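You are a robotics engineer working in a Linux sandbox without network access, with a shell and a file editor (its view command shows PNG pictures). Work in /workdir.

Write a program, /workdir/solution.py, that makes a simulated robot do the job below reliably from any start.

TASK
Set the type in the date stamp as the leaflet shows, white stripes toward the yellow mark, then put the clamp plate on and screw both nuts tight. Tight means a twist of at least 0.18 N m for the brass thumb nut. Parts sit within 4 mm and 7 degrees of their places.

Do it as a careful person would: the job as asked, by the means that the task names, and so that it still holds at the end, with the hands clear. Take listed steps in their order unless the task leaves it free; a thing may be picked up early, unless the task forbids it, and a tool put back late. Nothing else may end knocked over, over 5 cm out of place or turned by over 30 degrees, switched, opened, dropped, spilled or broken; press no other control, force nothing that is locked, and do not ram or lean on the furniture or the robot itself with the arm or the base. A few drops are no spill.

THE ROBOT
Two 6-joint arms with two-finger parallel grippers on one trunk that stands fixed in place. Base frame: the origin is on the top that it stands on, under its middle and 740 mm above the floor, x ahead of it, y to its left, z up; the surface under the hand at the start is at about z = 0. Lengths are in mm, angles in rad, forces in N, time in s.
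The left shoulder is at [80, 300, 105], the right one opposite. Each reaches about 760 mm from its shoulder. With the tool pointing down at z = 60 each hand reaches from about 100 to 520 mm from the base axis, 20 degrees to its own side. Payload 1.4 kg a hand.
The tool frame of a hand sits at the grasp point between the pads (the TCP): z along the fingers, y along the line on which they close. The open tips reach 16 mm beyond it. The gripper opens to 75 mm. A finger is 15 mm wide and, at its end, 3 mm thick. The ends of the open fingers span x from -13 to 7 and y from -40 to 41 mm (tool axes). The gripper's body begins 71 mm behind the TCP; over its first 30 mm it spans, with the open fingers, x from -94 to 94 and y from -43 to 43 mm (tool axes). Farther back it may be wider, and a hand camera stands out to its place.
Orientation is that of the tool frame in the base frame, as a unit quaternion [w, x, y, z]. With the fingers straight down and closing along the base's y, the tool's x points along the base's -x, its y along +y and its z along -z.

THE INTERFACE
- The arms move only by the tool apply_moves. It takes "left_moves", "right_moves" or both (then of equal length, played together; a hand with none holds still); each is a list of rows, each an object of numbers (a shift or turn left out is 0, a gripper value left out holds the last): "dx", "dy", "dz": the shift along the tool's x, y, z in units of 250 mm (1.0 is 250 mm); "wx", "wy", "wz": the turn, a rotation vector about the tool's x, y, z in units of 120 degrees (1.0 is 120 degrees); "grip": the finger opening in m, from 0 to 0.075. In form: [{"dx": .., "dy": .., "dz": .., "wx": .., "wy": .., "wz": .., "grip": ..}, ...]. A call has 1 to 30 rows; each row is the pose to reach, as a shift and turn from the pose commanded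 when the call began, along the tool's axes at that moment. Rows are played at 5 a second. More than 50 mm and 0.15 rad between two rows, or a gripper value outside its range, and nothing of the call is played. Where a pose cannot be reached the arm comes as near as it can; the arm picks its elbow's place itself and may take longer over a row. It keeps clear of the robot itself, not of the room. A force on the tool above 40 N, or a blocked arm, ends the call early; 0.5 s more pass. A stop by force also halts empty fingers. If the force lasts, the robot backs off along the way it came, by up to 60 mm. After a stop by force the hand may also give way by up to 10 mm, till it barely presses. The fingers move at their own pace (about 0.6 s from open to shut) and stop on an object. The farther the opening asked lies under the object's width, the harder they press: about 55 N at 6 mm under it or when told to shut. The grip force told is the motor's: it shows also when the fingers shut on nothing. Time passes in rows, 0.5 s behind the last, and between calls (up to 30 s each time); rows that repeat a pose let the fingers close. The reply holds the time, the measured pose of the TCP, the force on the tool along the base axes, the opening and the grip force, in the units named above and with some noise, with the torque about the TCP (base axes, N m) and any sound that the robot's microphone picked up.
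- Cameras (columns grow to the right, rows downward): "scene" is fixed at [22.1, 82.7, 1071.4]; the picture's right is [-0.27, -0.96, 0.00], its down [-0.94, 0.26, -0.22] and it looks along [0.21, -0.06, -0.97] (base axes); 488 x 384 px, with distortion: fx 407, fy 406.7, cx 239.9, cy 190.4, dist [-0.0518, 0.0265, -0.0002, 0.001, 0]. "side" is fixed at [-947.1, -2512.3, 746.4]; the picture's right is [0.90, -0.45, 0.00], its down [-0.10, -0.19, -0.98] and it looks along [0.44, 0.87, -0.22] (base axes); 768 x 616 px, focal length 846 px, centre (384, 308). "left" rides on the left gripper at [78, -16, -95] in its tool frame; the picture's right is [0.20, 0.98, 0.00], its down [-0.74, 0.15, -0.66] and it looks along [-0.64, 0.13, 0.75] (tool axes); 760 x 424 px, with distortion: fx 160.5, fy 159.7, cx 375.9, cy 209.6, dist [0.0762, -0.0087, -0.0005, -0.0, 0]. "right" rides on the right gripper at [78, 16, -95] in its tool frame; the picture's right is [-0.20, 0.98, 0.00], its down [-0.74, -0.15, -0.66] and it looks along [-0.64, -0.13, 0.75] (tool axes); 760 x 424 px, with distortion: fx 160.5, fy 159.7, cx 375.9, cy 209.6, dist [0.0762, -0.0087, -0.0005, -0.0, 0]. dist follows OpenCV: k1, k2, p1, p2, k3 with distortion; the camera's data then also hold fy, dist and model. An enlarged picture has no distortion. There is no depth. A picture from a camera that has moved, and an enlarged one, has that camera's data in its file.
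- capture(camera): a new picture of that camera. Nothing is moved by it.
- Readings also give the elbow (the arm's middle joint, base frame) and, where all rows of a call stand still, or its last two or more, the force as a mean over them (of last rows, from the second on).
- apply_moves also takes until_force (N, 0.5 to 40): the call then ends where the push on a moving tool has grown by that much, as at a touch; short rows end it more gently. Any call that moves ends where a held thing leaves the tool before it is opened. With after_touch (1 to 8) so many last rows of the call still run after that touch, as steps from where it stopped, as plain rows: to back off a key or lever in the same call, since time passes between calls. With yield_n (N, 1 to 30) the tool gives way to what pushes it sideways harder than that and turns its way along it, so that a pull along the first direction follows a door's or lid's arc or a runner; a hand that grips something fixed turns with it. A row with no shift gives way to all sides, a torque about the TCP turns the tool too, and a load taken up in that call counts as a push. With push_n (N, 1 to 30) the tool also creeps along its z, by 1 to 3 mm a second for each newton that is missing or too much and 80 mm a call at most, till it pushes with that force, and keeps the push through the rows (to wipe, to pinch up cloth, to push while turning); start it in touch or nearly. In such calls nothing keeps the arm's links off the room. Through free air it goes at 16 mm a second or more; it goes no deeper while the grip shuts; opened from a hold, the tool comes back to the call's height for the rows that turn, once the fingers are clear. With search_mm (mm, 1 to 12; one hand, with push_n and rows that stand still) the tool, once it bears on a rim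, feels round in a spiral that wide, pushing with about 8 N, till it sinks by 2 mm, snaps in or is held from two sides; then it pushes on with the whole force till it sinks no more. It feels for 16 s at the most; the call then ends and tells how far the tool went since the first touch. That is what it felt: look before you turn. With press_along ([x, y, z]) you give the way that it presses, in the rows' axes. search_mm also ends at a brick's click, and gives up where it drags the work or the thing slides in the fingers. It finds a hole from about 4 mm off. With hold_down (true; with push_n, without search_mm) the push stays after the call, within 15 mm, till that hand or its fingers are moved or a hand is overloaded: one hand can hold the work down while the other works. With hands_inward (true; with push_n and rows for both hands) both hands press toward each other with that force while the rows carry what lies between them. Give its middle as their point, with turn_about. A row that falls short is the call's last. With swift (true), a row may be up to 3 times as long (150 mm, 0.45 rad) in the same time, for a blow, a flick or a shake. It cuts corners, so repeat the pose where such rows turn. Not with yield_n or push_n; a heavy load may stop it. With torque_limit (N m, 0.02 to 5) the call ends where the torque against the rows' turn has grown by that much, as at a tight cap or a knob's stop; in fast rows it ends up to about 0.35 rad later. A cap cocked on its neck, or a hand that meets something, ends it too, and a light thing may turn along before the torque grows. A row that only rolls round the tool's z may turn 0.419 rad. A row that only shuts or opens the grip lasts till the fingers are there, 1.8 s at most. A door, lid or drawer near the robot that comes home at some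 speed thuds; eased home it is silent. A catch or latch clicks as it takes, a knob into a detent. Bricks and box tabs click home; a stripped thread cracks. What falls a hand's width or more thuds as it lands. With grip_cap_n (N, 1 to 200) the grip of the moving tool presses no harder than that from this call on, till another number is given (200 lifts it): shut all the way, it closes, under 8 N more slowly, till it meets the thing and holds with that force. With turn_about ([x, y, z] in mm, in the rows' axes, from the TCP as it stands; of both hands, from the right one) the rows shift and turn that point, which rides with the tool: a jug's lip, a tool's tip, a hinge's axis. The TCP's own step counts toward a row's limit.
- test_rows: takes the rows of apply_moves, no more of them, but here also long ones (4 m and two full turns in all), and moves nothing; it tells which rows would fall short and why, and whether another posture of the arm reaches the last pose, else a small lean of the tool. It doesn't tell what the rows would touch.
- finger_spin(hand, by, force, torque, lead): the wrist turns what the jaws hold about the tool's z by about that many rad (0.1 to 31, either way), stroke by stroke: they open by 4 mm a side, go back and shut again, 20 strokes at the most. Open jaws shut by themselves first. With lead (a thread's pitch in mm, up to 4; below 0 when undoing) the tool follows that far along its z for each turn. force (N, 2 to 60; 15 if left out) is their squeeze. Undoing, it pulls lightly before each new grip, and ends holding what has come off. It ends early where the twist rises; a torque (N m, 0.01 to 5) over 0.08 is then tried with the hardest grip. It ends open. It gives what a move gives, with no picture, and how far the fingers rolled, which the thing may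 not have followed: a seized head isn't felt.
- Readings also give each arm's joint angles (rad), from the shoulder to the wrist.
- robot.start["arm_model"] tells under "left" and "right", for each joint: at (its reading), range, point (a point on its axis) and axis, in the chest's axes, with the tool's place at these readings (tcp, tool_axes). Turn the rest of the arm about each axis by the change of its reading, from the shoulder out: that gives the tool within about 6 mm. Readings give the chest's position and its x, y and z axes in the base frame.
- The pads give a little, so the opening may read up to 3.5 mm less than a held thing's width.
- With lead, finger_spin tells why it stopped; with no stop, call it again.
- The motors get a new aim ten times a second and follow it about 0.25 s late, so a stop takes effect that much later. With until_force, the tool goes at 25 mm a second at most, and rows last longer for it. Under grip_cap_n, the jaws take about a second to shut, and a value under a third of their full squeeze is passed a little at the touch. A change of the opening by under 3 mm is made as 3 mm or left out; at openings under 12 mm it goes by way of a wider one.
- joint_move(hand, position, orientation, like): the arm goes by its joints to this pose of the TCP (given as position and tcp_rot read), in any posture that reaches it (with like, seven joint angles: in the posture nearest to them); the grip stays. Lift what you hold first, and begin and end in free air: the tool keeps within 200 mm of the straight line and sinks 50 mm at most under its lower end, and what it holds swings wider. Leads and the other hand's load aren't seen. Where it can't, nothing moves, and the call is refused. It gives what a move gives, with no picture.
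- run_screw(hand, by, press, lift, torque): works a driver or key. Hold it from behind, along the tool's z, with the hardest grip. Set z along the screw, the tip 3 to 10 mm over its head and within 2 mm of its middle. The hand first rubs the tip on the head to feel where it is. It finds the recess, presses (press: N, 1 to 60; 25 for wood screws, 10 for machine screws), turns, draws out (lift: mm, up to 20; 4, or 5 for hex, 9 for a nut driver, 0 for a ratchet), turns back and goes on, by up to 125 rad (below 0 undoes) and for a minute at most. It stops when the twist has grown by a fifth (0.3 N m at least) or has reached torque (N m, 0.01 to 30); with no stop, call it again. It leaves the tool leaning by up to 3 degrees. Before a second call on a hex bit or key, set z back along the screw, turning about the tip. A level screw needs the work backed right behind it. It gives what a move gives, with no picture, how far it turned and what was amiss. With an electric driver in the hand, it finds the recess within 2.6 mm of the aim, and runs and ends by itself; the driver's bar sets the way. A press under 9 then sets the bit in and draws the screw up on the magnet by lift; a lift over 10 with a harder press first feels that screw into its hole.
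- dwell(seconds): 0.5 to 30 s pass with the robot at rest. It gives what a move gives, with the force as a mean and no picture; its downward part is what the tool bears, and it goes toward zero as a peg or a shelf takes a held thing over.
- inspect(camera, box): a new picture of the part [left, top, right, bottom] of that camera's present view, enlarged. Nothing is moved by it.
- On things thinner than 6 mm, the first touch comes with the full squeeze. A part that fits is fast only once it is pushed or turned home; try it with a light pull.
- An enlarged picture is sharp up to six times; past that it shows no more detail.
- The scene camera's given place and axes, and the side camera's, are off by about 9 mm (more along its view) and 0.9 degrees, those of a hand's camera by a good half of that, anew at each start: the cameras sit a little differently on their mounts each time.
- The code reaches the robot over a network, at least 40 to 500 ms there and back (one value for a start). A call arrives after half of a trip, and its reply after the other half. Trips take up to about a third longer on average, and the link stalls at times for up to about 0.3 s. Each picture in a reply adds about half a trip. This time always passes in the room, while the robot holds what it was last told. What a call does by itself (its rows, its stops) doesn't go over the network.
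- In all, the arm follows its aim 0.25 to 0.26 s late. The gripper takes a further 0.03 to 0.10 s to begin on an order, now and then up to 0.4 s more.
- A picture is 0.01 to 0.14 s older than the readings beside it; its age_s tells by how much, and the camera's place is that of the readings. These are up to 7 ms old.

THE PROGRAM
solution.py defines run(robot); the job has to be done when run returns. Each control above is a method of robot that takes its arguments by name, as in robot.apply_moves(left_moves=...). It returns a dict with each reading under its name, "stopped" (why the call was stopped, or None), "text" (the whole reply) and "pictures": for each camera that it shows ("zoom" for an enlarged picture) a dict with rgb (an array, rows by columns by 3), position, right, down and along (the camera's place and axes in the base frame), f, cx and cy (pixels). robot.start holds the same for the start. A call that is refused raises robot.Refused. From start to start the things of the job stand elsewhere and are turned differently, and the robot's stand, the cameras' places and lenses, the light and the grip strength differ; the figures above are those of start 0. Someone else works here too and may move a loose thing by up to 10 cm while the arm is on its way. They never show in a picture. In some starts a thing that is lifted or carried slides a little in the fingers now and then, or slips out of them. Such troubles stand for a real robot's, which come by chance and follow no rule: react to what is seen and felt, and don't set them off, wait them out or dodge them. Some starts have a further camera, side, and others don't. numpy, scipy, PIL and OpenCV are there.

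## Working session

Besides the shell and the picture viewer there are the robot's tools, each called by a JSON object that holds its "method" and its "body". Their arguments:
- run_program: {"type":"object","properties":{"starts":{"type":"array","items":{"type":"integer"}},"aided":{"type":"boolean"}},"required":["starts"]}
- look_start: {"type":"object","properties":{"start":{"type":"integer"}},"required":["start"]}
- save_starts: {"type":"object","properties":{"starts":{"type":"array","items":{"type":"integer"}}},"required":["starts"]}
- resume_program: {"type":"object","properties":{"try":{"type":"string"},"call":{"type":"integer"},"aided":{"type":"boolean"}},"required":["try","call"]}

Start 0 reads:
t: 0.0
left_position: [397.9, 295.6, 106.4]
left_tcp_rot: [-0.006, -0.002, 1.0, -0.003]
left_contact_force: [-0.3, -0.1, -0.7]
left_moment: [-0.02, 0.0, -0.02]
left_finger_gap: 75.0
left_gripper_force: 0.0
left_joint angles: [0.009, 0.442, 0.0, 1.361, 1.353, 1.564, 0.012]
left_elbow: [192.9, 299.1, 343.9]
right_position: [395.7, -295.2, 120.1]
right_tcp_rot: [-0.018, 0.002, 1.0, 0.004]
right_contact_force: [-0.5, 0.1, -0.3]
right_moment: [0.03, 0.02, 0.01]
right_finger_gap: 75.0
right_gripper_force: 0.1
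right_joint angles: [0.009, 0.457, 0.0, 1.286, 1.433, 1.562, 0.01]
right_elbow: [197.1, -298.8, 342.1]
chest position: [-0.0, -0.4, 105.1]
chest axes: [[1.0, 0.0, 0.0], [0.0, 1.0, 0.0], [0.0, 0.0, 1.0]]
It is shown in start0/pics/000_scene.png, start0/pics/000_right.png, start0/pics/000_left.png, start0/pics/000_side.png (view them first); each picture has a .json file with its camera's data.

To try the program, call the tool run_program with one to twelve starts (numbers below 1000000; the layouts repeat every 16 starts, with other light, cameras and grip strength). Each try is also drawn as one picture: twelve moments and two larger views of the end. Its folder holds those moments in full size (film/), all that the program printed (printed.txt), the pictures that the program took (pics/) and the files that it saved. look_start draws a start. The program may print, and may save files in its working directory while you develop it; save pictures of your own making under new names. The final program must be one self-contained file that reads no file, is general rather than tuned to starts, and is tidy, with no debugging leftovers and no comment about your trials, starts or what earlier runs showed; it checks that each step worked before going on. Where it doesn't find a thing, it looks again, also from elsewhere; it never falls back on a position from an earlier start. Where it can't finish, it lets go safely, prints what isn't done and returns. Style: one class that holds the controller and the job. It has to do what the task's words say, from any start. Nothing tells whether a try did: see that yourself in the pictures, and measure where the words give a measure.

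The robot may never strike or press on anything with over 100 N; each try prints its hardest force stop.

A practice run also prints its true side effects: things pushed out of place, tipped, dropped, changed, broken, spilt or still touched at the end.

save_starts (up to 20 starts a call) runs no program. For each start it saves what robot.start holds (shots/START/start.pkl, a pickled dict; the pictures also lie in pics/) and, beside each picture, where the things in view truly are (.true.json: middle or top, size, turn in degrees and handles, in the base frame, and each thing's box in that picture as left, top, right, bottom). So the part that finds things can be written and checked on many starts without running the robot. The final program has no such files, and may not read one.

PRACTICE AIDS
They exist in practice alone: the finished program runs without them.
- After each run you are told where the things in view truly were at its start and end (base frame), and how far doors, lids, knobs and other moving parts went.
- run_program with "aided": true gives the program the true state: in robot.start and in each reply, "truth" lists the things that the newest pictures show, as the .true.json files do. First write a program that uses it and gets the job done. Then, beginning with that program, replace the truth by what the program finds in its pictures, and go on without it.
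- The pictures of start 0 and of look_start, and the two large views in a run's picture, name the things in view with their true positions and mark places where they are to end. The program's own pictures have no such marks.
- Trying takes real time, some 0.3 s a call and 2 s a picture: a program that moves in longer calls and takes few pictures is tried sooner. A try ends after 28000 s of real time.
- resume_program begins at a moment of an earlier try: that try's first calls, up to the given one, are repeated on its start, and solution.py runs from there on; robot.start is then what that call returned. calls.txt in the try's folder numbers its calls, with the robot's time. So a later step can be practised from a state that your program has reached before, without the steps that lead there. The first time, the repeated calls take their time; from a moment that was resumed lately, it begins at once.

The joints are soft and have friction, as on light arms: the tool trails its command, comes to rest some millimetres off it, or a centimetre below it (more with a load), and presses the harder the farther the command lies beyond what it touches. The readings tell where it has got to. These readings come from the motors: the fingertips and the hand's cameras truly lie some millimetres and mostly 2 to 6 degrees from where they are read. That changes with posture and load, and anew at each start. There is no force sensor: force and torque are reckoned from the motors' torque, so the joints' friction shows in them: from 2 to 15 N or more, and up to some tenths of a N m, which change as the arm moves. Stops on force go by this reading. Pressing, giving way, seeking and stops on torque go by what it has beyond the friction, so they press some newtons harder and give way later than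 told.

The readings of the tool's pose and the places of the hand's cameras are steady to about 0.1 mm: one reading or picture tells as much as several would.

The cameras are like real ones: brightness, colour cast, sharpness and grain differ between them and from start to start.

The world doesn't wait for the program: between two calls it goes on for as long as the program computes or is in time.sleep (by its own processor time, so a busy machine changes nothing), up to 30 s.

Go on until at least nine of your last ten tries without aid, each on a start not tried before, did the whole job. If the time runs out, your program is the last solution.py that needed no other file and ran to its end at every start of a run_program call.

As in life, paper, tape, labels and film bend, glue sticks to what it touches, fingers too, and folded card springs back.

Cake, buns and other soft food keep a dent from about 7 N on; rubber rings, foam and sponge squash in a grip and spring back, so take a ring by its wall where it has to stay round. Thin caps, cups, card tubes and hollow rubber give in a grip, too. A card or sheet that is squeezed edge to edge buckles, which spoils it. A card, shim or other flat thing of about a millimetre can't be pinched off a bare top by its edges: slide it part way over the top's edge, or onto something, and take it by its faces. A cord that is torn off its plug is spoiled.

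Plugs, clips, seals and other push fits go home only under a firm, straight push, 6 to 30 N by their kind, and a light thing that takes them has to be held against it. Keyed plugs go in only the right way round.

```bash
cd /workdir; ls -laR . | head -60; cat start0/pics/*.json; nproc; free -g; python3 -V
```

```text
.:
total 16
drwxr-xr-x  4 agent agent 4096 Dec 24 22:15 .
drwxr-xr-x 22 root  root  4096 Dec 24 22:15 ..
drwxr-xr-x  2 agent agent 4096 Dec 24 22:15 pics
drwxr-xr-x  3 agent agent 4096 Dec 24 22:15 start0

./pics:
total 8
drwxr-xr-x 2 agent agent 4096 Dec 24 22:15 .
drwxr-xr-x 4 agent agent 4096 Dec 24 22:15 ..

./start0:
total 12
drwxr-xr-x 3 agent agent 4096 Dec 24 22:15 .
drwxr-xr-x 4 agent agent 4096 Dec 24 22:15 ..
drwxr-xr-x 2 agent agent 4096 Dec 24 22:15 pics

./start0/pics:
total 1692
drwxr-xr-x 2 agent agent   4096 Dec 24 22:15 .
drwxr-xr-x 3 agent agent   4096 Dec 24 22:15 ..
-rw-r--r-- 1 agent agent    273 Jan  1  1970 000_left.json
-rw-r--r-- 1 agent agent 417709 Jan  1  1970 000_left.png
-rw-r--r-- 1 agent agent    274 Jan  1  1970 000_right.json
-rw-r--r-- 1 agent agent 343515 Jan  1  1970 000_right.png
-rw-r--r-- 1 agent agent    273 Jan  1  1970 000_scene.json
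-rw-r--r-- 1 agent agent 288875 Jan  1  1970 000_scene.png
-rw-r--r-- 1 agent agent    195 Jan  1  1970 000_side.json
-rw-r--r-- 1 agent agent 654178 Jan  1  1970 000_side.png
{"position": [321.1, 279.9, 202.5], "right": [-0.2075, 0.9782, -0.0034], "down": [0.7463, 0.1605, 0.6461], "along": [0.6325, 0.1315, -0.7633], "f": 160.5, "cx": 375.9, "cy": 209.6, "fy": 159.7, "dist": [0.0762, -0.0087, -0.0005, -0.0, 0], "model": "radial", "age_s": 0.025}{"position": [321.1, -280.1, 217.9], "right": [0.2047, 0.9788, 0.0016], "down": [0.7621, -0.1604, 0.6273], "along": [0.6143, -0.1273, -0.7787], "f": 160.5, "cx": 375.9, "cy": 209.6, "fy": 159.7, "dist": [0.0762, -0.0087, -0.0005, -0.0, 0], "model": "radial", "age_s": 0.045}{"position": [22.1, 82.7, 1071.4], "right": [-0.2666, -0.9638, 0.0], "down": [-0.9396, 0.2599, -0.2225], "along": [0.2144, -0.0593, -0.9749], "f": 407.0, "cx": 239.9, "cy": 190.4, "fy": 406.7, "dist": [-0.0518, 0.0265, -0.0002, 0.001, 0], "model": "radial", "age_s": 0.053}{"position": [-947.1, -2512.3, 746.4], "right": [0.895, -0.4461, 0.0], "down": [-0.0961, -0.1927, -0.9765], "along": [0.4357, 0.874, -0.2153], "f": 846.2, "cx": 384.0, "cy": 308.0, "age_s": 0.03}2
               total        used        free      shared  buff/cache   available
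Mem:               3           0           3           0           0           3
Swap:              0           0           0
Python 3.13.15
```

View /workdir/start0/pics/000_scene.png

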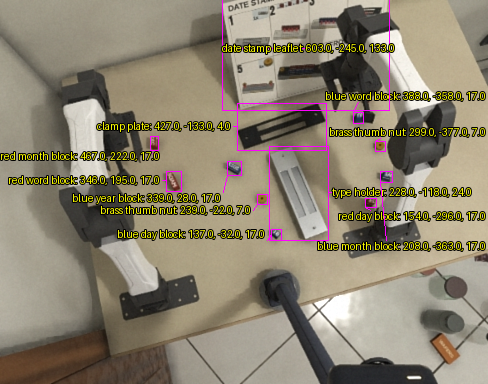

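View /workdir/start0/pics/000_right.png

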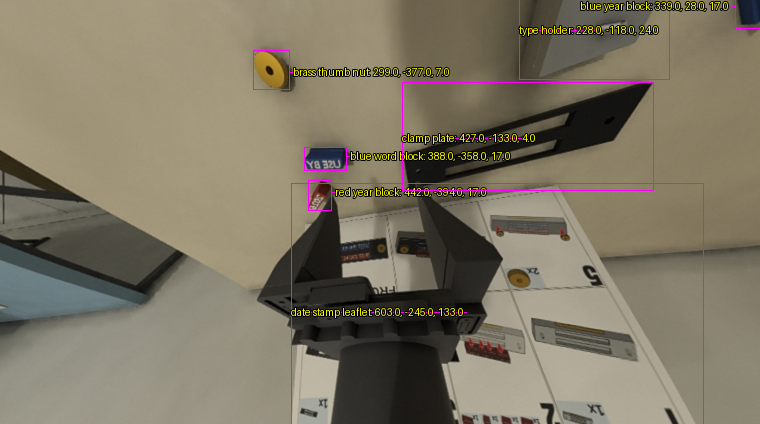

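View /workdir/start0/pics/000_left.png

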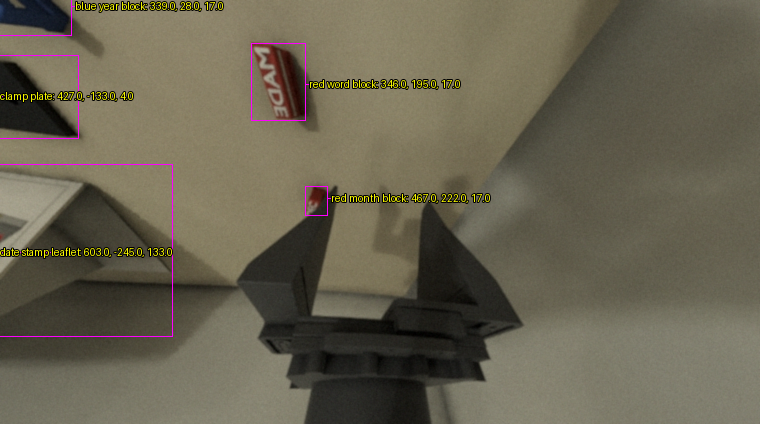

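View /workdir/start0/pics/000_side.png

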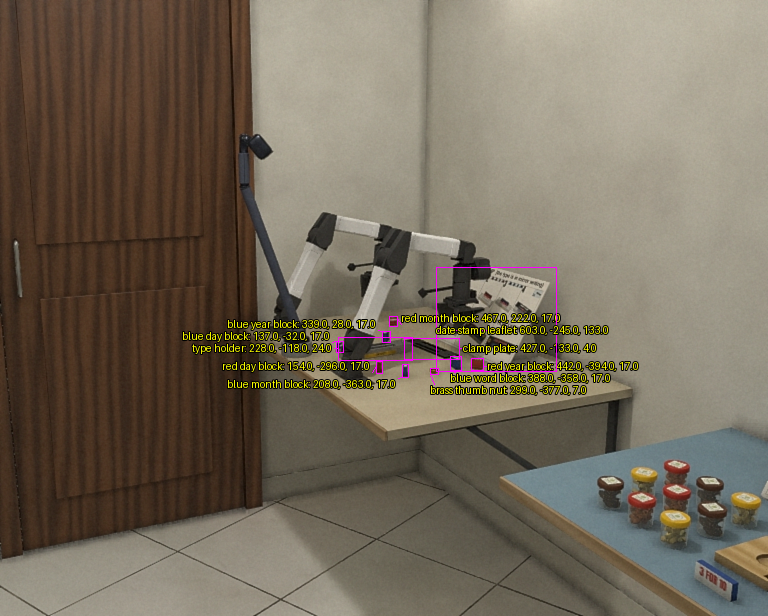

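{"method": "save_starts", "body": {"starts": [0,1,2,3,4,5,6,7,8,9,10,11,12,13,14,15]}}

```text
shots/0: start.pkl, pics/000_scene.true.json, pics/000_right.true.json, pics/000_left.true.json, pics/000_side.true.json
shots/1: start.pkl, pics/000_scene.true.json, pics/000_right.true.json, pics/000_left.true.json, pics/000_side.true.json
shots/2: start.pkl, pics/000_scene.true.json, pics/000_right.true.json, pics/000_left.true.json, pics/000_side.true.json
shots/3: start.pkl, pics/000_scene.true.json, pics/000_right.true.json, pics/000_left.true.json, pics/000_side.true.json
shots/4: start.pkl, pics/000_scene.true.json, pics/000_right.true.json, pics/000_left.true.json, pics/000_side.true.json
shots/5: start.pkl, pics/000_scene.true.json, pics/000_right.true.json, pics/000_left.true.json, pics/000_side.true.json
shots/6: start.pkl, pics/000_scene.true.json, pics/000_right.true.json, pics/000_left.true.json, pics/000_side.true.json
shots/7: start.pkl, pics/000_scene.true.json, pics/000_right.true.json, pics/000_left.true.json, pics/000_side.true.json
shots/8: start.pkl, pics/000_scene.true.json, pics/000_right.true.json, pics/000_left.true.json, pics/000_side.true.json
shots/9: start.pkl, pics/000_scene.true.json, pics/000_right.true.json, pics/000_left.true.json, pics/000_side.true.json
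shots/10: start.pkl, pics/000_scene.true.json, pics/000_right.true.json, pics/000_left.true.json, pics/000_side.true.json
shots/11: start.pkl, pics/000_scene.true.json, pics/000_right.true.json, pics/000_left.true.json, pics/000_side.true.json
shots/12: start.pkl, pics/000_scene.true.json, pics/000_right.true.json, pics/000_left.true.json, pics/000_side.true.json
shots/13: start.pkl, pics/000_scene.true.json, pics/000_right.true.json, pics/000_left.true.json, pics/000_side.true.json
shots/14: start.pkl, pics/000_scene.true.json, pics/000_right.true.json, pics/000_left.true.json, pics/000_side.true.json
shots/15: start.pkl, pics/000_scene.true.json, pics/000_right.true.json, pics/000_left.true.json, pics/000_side.true.json
```

{"method": "look_start", "body": {"start": 1}}

```text
t: 0.0
left_position: [391.9, 295.9, 113.8]
left_tcp_rot: [-0.019, -0.001, 1.0, -0.003]
left_contact_force: [0.1, -0.5, -1.0]
left_moment: [0.03, 0.0, 0.05]
left_finger_gap: 74.9
left_gripper_force: 0.0
left_joint angles: [0.007, 0.442, 0.0, 1.335, 1.401, 1.564, 0.01]
left_elbow: [193.1, 299.0, 344.1]
right_position: [397.0, -295.5, 119.5]
right_tcp_rot: [-0.016, 0.003, 1.0, 0.004]
right_contact_force: [-0.2, 0.8, 0.6]
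right_moment: [0.01, 0.03, 0.01]
right_finger_gap: 74.9
right_gripper_force: 0.0
right_joint angles: [0.007, 0.459, 0.0, 1.286, 1.429, 1.562, 0.012]
right_elbow: [197.0, -298.9, 341.9]
chest position: [0.0, 0.0, 105.1]
chest axes: [[1.0, 0.0, 0.0], [0.0, 1.0, 0.0], [0.0, 0.0, 1.0]]
pictures: runs/002_start1/pics/000_scene.png, runs/002_start1/pics/000_right.png, runs/002_start1/pics/000_left.png, runs/002_start1/pics/000_side.png
```

```bash
cd /workdir; ls -R shots/0 runs; for f in shots/0/pics/*true.json; do echo $f; cat $f; echo; done; python3 -c "
import pickle
s=pickle.load(open('shots/0/start.pkl','rb'))
for k,v in s.items():
    if k=='pictures':
        for c,p in v.items(): print(c,{a:(b.shape if hasattr(b,'shape') else b) for a,b in p.items()})
    else: print(k,v)
"; pip list 2>/dev/null
```

```text
runs:
002_start1

runs/002_start1:
pics

runs/002_start1/pics:
000_left.json
000_left.png
000_right.json
000_right.png
000_scene.json
000_scene.png
000_side.json
000_side.png

shots/0:
pics
start.pkl

shots/0/pics:
000_left.json
000_left.png
000_left.true.json
000_right.json
000_right.png
000_right.true.json
000_scene.json
000_scene.png
000_scene.true.json
000_side.json
000_side.png
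000_side.true.json
shots/0/pics/000_left.true.json
{"time_s": 0.0, "things": [{"name": "type holder", "centre": [228.0, -118.0, 24.0], "size": [244.0, 62.0, 47.0], "yaw": 6.0, "tilt": 0, "foot_top_z": [0.0, 47.0]}, {"name": "red word block", "centre": [346.0, 195.0, 17.0], "size": [46.0, 18.0, 34.0], "yaw": -168.0, "tilt": 0, "foot_top_z": [0.0, 34.0], "box": [251, 43, 305, 120]}, {"name": "red day block", "centre": [154.0, -296.0, 17.0], "size": [19.0, 18.0, 34.0], "yaw": -116.0, "tilt": 0, "foot_top_z": [0.0, 34.0]}, {"name": "red month block", "centre": [467.0, 222.0, 17.0], "size": [28.0, 18.0, 34.0], "yaw": -11.0, "tilt": 0, "foot_top_z": [0.0, 34.0], "box": [305, 186, 327, 215]}, {"name": "red year block", "centre": [442.0, -394.0, 17.0], "size": [36.0, 18.0, 34.0], "yaw": 132.0, "tilt": 0, "foot_top_z": [0.0, 34.0]}, {"name": "blue word block", "centre": [388.0, -358.0, 17.0], "size": [46.0, 18.0, 34.0], "yaw": 81.0, "tilt": 0, "foot_top_z": [0.0, 34.0]}, {"name": "blue day block", "centre": [137.0, -32.0, 17.0], "size": [19.0, 18.0, 34.0], "yaw": 34.0, "tilt": 0, "foot_top_z": [0.0, 34.0]}, {"name": "blue month block", "centre": [208.0, -363.0, 17.0], "size": [28.0, 18.0, 34.0], "yaw": -119.0, "tilt": 0, "foot_top_z": [0.0, 34.0]}, {"name": "blue year block", "centre": [339.0, 28.0, 17.0], "size": [36.0, 18.0, 34.0], "yaw": -135.0, "tilt": 0, "foot_top_z": [0.0, 34.0], "box": [-36, -22, 71, 35]}, {"name": "clamp plate", "centre": [427.0, -133.0, 4.0], "size": [244.0, 58.0, 8.0], "yaw": -85.0, "tilt": 0, "foot_top_z": [0.0, 8.0], "box": [-41, 55, 78, 138]}, {"name": "brass thumb nut", "centre": [239.0, -22.0, 7.0], "size": [26.0, 26.0, 14.0], "yaw": 37.0, "tilt": 0, "foot_top_z": [0.0, 14.0]}, {"name": "brass thumb nut", "centre": [299.0, -377.0, 7.0], "size": [26.0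, 26.0, 14.0], "yaw": 62.0, "tilt": 0, "foot_top_z": [0.0, 14.0]}, {"name": "date stamp leaflet", "centre": [603.0, -245.0, 133.0], "size": [420.0, 193.0, 265.0], "yaw": -89.0, "tilt": 0, "foot_top_z": [0.0, 265.0], "box": [-41, 164, 172, 336]}]}
shots/0/pics/000_right.true.json
{"time_s": 0.0, "things": [{"name": "type holder", "centre": [228.0, -118.0, 24.0], "size": [244.0, 62.0, 47.0], "yaw": 6.0, "tilt": 0, "foot_top_z": [0.0, 47.0], "box": [519, -22, 669, 79]}, {"name": "red word block", "centre": [346.0, 195.0, 17.0], "size": [46.0, 18.0, 34.0], "yaw": -168.0, "tilt": 0, "foot_top_z": [0.0, 34.0]}, {"name": "red day block", "centre": [154.0, -296.0, 17.0], "size": [19.0, 18.0, 34.0], "yaw": -116.0, "tilt": 0, "foot_top_z": [0.0, 34.0]}, {"name": "red month block", "centre": [467.0, 222.0, 17.0], "size": [28.0, 18.0, 34.0], "yaw": -11.0, "tilt": 0, "foot_top_z": [0.0, 34.0]}, {"name": "red year block", "centre": [442.0, -394.0, 17.0], "size": [36.0, 18.0, 34.0], "yaw": 132.0, "tilt": 0, "foot_top_z": [0.0, 34.0], "box": [308, 180, 331, 210]}, {"name": "blue word block", "centre": [388.0, -358.0, 17.0], "size": [46.0, 18.0, 34.0], "yaw": 81.0, "tilt": 0, "foot_top_z": [0.0, 34.0], "box": [304, 147, 346, 170]}, {"name": "blue day block", "centre": [137.0, -32.0, 17.0], "size": [19.0, 18.0, 34.0], "yaw": 34.0, "tilt": 0, "foot_top_z": [0.0, 34.0]}, {"name": "blue month block", "centre": [208.0, -363.0, 17.0], "size": [28.0, 18.0, 34.0], "yaw": -119.0, "tilt": 0, "foot_top_z": [0.0, 34.0]}, {"name": "blue year block", "centre": [339.0, 28.0, 17.0], "size": [36.0, 18.0, 34.0], "yaw": -135.0, "tilt": 0, "foot_top_z": [0.0, 34.0], "box": [735, -21, 787, 28]}, {"name": "clamp plate", "centre": [427.0, -133.0, 4.0], "size": [244.0, 58.0, 8.0], "yaw": -85.0, "tilt": 0, "foot_top_z":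 [0.0, 8.0], "box": [402, 82, 653, 190]}, {"name": "brass thumb nut", "centre": [239.0, -22.0, 7.0], "size": [26.0, 26.0, 14.0], "yaw": 37.0, "tilt": 0, "foot_top_z": [0.0, 14.0]}, {"name": "brass thumb nut", "centre": [299.0, -377.0, 7.0], "size": [26.0, 26.0, 14.0], "yaw": 62.0, "tilt": 0, "foot_top_z": [0.0, 14.0], "box": [253, 50, 289, 89]}, {"name": "date stamp leaflet", "centre": [603.0, -245.0, 133.0], "size": [420.0, 193.0, 265.0], "yaw": -89.0, "tilt": 0, "foot_top_z": [0.0, 265.0], "box": [291, 183, 703, 440]}]}
shots/0/pics/000_scene.true.json
{"time_s": 0.0, "things": [{"name": "type holder", "centre": [228.0, -118.0, 24.0], "size": [244.0, 62.0, 47.0], "yaw": 6.0, "tilt": 0, "foot_top_z": [0.0, 47.0], "box": [269, 146, 328, 240]}, {"name": "red word block", "centre": [346.0, 195.0, 17.0], "size": [46.0, 18.0, 34.0], "yaw": -168.0, "tilt": 0, "foot_top_z": [0.0, 34.0], "box": [166, 171, 181, 191]}, {"name": "red day block", "centre": [154.0, -296.0, 17.0], "size": [19.0, 18.0, 34.0], "yaw": -116.0, "tilt": 0, "foot_top_z": [0.0, 34.0], "box": [365, 198, 376, 207]}, {"name": "red month block", "centre": [467.0, 222.0, 17.0], "size": [28.0, 18.0, 34.0], "yaw": -11.0, "tilt": 0, "foot_top_z": [0.0, 34.0], "box": [150, 136, 158, 150]}, {"name": "red year block", "centre": [442.0, -394.0, 17.0], "size": [36.0, 18.0, 34.0], "yaw": 132.0, "tilt": 0, "foot_top_z": [0.0, 34.0]}, {"name": "blue word block", "centre": [388.0, -358.0, 17.0], "size": [46.0, 18.0, 34.0], "yaw": 81.0, "tilt": 0, "foot_top_z": [0.0, 34.0], "box": [353, 112, 363, 123]}, {"name": "blue day block", "centre": [137.0, -32.0, 17.0], "size": [19.0, 18.0, 34.0], "yaw": 34.0, "tilt": 0, "foot_top_z": [0.0, 34.0], "box": [271, 229, 281, 240]}, {"name": "blue month block", "centre": [208.0, -363.0, 17.0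], "size": [28.0, 18.0, 34.0], "yaw": -119.0, "tilt": 0, "foot_top_z": [0.0, 34.0], "box": [380, 171, 392, 182]}, {"name": "blue year block", "centre": [339.0, 28.0, 17.0], "size": [36.0, 18.0, 34.0], "yaw": -135.0, "tilt": 0, "foot_top_z": [0.0, 34.0], "box": [227, 161, 241, 175]}, {"name": "clamp plate", "centre": [427.0, -133.0, 4.0], "size": [244.0, 58.0, 8.0], "yaw": -85.0, "tilt": 0, "foot_top_z": [0.0, 8.0], "box": [237, 103, 326, 150]}, {"name": "brass thumb nut", "centre": [239.0, -22.0, 7.0], "size": [26.0, 26.0, 14.0], "yaw": 37.0, "tilt": 0, "foot_top_z": [0.0, 14.0], "box": [257, 194, 267, 204]}, {"name": "brass thumb nut", "centre": [299.0, -377.0, 7.0], "size": [26.0, 26.0, 14.0], "yaw": 62.0, "tilt": 0, "foot_top_z": [0.0, 14.0], "box": [375, 141, 385, 151]}, {"name": "date stamp leaflet", "centre": [603.0, -245.0, 133.0], "size": [420.0, 193.0, 265.0], "yaw": -89.0, "tilt": 0, "foot_top_z": [0.0, 265.0], "box": [222, -8, 389, 110]}]}
shots/0/pics/000_side.true.json
{"time_s": 0.0, "things": [{"name": "type holder", "centre": [228.0, -118.0, 24.0], "size": [244.0, 62.0, 47.0], "yaw": 6.0, "tilt": 0, "foot_top_z": [0.0, 47.0], "box": [338, 337, 412, 360]}, {"name": "red word block", "centre": [346.0, 195.0, 17.0], "size": [46.0, 18.0, 34.0], "yaw": -168.0, "tilt": 0, "foot_top_z": [0.0, 34.0]}, {"name": "red day block", "centre": [154.0, -296.0, 17.0], "size": [19.0, 18.0, 34.0], "yaw": -116.0, "tilt": 0, "foot_top_z": [0.0, 34.0], "box": [376, 361, 382, 373]}, {"name": "red month block", "centre": [467.0, 222.0, 17.0], "size": [28.0, 18.0, 34.0], "yaw": -11.0, "tilt": 0, "foot_top_z": [0.0, 34.0], "box": [389, 316, 397, 326]}, {"name": "red year block", "centre": [442.0, -394.0, 17.0], "size": [36.0, 18.0, 34.0], "yaw": 132.0, "tilt": 0, "foot_top_z": [0.0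, 34.0], "box": [471, 358, 483, 370]}, {"name": "blue word block", "centre": [388.0, -358.0, 17.0], "size": [46.0, 18.0, 34.0], "yaw": 81.0, "tilt": 0, "foot_top_z": [0.0, 34.0], "box": [450, 356, 461, 370]}, {"name": "blue day block", "centre": [137.0, -32.0, 17.0], "size": [19.0, 18.0, 34.0], "yaw": 34.0, "tilt": 0, "foot_top_z": [0.0, 34.0], "box": [336, 341, 343, 352]}, {"name": "blue month block", "centre": [208.0, -363.0, 17.0], "size": [28.0, 18.0, 34.0], "yaw": -119.0, "tilt": 0, "foot_top_z": [0.0, 34.0], "box": [402, 364, 408, 377]}, {"name": "blue year block", "centre": [339.0, 28.0, 17.0], "size": [36.0, 18.0, 34.0], "yaw": -135.0, "tilt": 0, "foot_top_z": [0.0, 34.0], "box": [382, 331, 390, 342]}, {"name": "clamp plate", "centre": [427.0, -133.0, 4.0], "size": [244.0, 58.0, 8.0], "yaw": -85.0, "tilt": 0, "foot_top_z": [0.0, 8.0], "box": [404, 338, 459, 359]}, {"name": "brass thumb nut", "centre": [239.0, -22.0, 7.0], "size": [26.0, 26.0, 14.0], "yaw": 37.0, "tilt": 0, "foot_top_z": [0.0, 14.0]}, {"name": "brass thumb nut", "centre": [299.0, -377.0, 7.0], "size": [26.0, 26.0, 14.0], "yaw": 62.0, "tilt": 0, "foot_top_z": [0.0, 14.0], "box": [430, 368, 438, 374]}, {"name": "date stamp leaflet", "centre": [603.0, -245.0, 133.0], "size": [420.0, 193.0, 265.0], "yaw": -89.0, "tilt": 0, "foot_top_z": [0.0, 265.0], "box": [436, 267, 556, 371]}]}
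stopped None
text t: 0.0
left_position: [397.9, 295.6, 106.4]
left_tcp_rot: [-0.006, -0.002, 1.0, -0.003]
left_contact_force: [-0.3, -0.1, -0.7]
left_moment: [-0.02, 0.0, -0.02]
left_finger_gap: 75.0
left_gripper_force: 0.0
left_joint angles: [0.009, 0.442, 0.0, 1.361, 1.353, 1.564, 0.012]
left_elbow: [192.9, 299.1, 343.9]
right_position: [395.7, -295.2, 120.1]
right_tcp_rot: [-0.018, 0.002, 1.0, 0.004]
right_contact_force: [-0.5, 0.1, -0.3]
right_moment: [0.03, 0.02, 0.01]
right_finger_gap: 75.0
right_gripper_force: 0.1
right_joint angles: [0.009, 0.457, 0.0, 1.286, 1.433, 1.562, 0.01]
right_elbow: [197.1, -298.8, 342.1]
chest position: [-0.0, -0.4, 105.1]
chest axes: [[1.0, 0.0, 0.0], [0.0, 1.0, 0.0], [0.0, 0.0, 1.0]]
t 0.0
left_position [397.9, 295.6, 106.4]
left_tcp_rot [-0.006, -0.002, 1.0, -0.003]
left_contact_force [-0.3, -0.1, -0.7]
left_moment [-0.02, 0.0, -0.02]
left_finger_gap 75.0
left_gripper_force 0.0
left_joint angles [0.009, 0.442, 0.0, 1.361, 1.353, 1.564, 0.012]
left_elbow [192.9, 299.1, 343.9]
right_position [395.7, -295.2, 120.1]
right_tcp_rot [-0.018, 0.002, 1.0, 0.004]
right_contact_force [-0.5, 0.1, -0.3]
right_moment [0.03, 0.02, 0.01]
right_finger_gap 75.0
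right_gripper_force 0.1
right_joint angles [0.009, 0.457, 0.0, 1.286, 1.433, 1.562, 0.01]
right_elbow [197.1, -298.8, 342.1]
chest position [-0.0, -0.4, 105.1]
chest axes [[1.0, 0.0, 0.0], [0.0, 1.0, 0.0], [0.0, 0.0, 1.0]]
scene {'position': (3,), 'right': (3,), 'down': (3,), 'along': (3,), 'f': 407.0, 'cx': 239.9, 'cy': 190.4, 'fy': 406.7, 'dist': (5,), 'model': 'radial', 'age_s': 0.053, 'rgb': (384, 488, 3)}
right {'position': (3,), 'right': (3,), 'down': (3,), 'along': (3,), 'f': 160.5, 'cx': 375.9, 'cy': 209.6, 'fy': 159.7, 'dist': (5,), 'model': 'radial', 'age_s': 0.045, 'rgb': (424, 760, 3)}
left {'position': (3,), 'right': (3,), 'down': (3,), 'along': (3,), 'f': 160.5, 'cx': 375.9, 'cy': 209.6, 'fy': 159.7, 'dist': (5,), 'model': 'radial', 'age_s': 0.025, 'rgb': (424, 760, 3)}
side {'position': (3,), 'right': (3,), 'down': (3,), 'along': (3,), 'f': 846.2, 'cx': 384.0, 'cy': 308.0, 'age_s': 0.03, 'rgb': (616, 768, 3)}
arm_model {'left': {'at': [0.00838, 0.4407, 0.0, 1.36118, 1.35193, 1.56399, 0.01239], 'range': [[-2.58309, 3.01942], [-1.53589, 2.05949], [0.0, 0.0], [0.03491, 3.05433], [-1.53589, 1.53589], [0.03491, 3.10669], [-2.05949, 2.05949]], 'point': [[60.0, 300.0, -40.9], [80.0, 299.8, 0.0], [80.0, 299.8, 0.0], [192.6, 298.9, 238.8], [444.8, 296.8, 241.1], [483.4, 296.5, 166.6], [443.5, 296.6, 131.8]], 'axis': [[0.0, 0.0, -1.0], [0.0083, 1.0, 0.0], [0.0, 0.0, 0.0], [0.0083, 1.0, 0.0], [0.0083, 1.0, 0.0], [0.9999, -0.0083, -0.0122], [0.0122, 0.0067, 0.9999]], 'slides': [False, False, False, False, False, False, False], 'tcp': [397.9, 295.5, 1.4], 'tool_axes': [[-0.9999, -0.0041, 0.0123], [-0.0042, 1.0, -0.0067], [-0.0122, -0.0067, -0.9999]]}, 'right': {'at': [0.00785, 0.45815, 0.0, 1.28648, 1.43326, 1.56137, 0.01065], 'range': [[-2.58309, 3.01942], [-1.53589,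 2.05949], [0.0, 0.0], [0.03491, 3.05433], [-1.53589, 1.53589], [0.03491, 3.10669], [-2.05949, 2.05949]], 'point': [[60.0, -300.0, -40.9], [80.0, -299.8, 0.0], [80.0, -299.8, 0.0], [196.8, -298.9, 236.8], [448.4, -296.9, 253.5], [485.2, -296.6, 178.1], [444.5, -296.6, 144.3]], 'axis': [[0.0, 0.0, 1.0], [-0.0079, 1.0, 0.0], [0.0, 0.0, 0.0], [-0.0079, 1.0, 0.0], [-0.0079, 1.0, 0.0], [-0.9993, -0.0079, 0.0364], [-0.0365, 0.0091, -0.9993]], 'slides': [False, False, False, False, False, False, False], 'tcp': [395.7, -295.3, 15.0], 'tool_axes': [[-0.9993, 0.0028, 0.0365], [0.0031, 1.0, 0.009], [-0.0365, 0.0091, -0.9993]]}}
```

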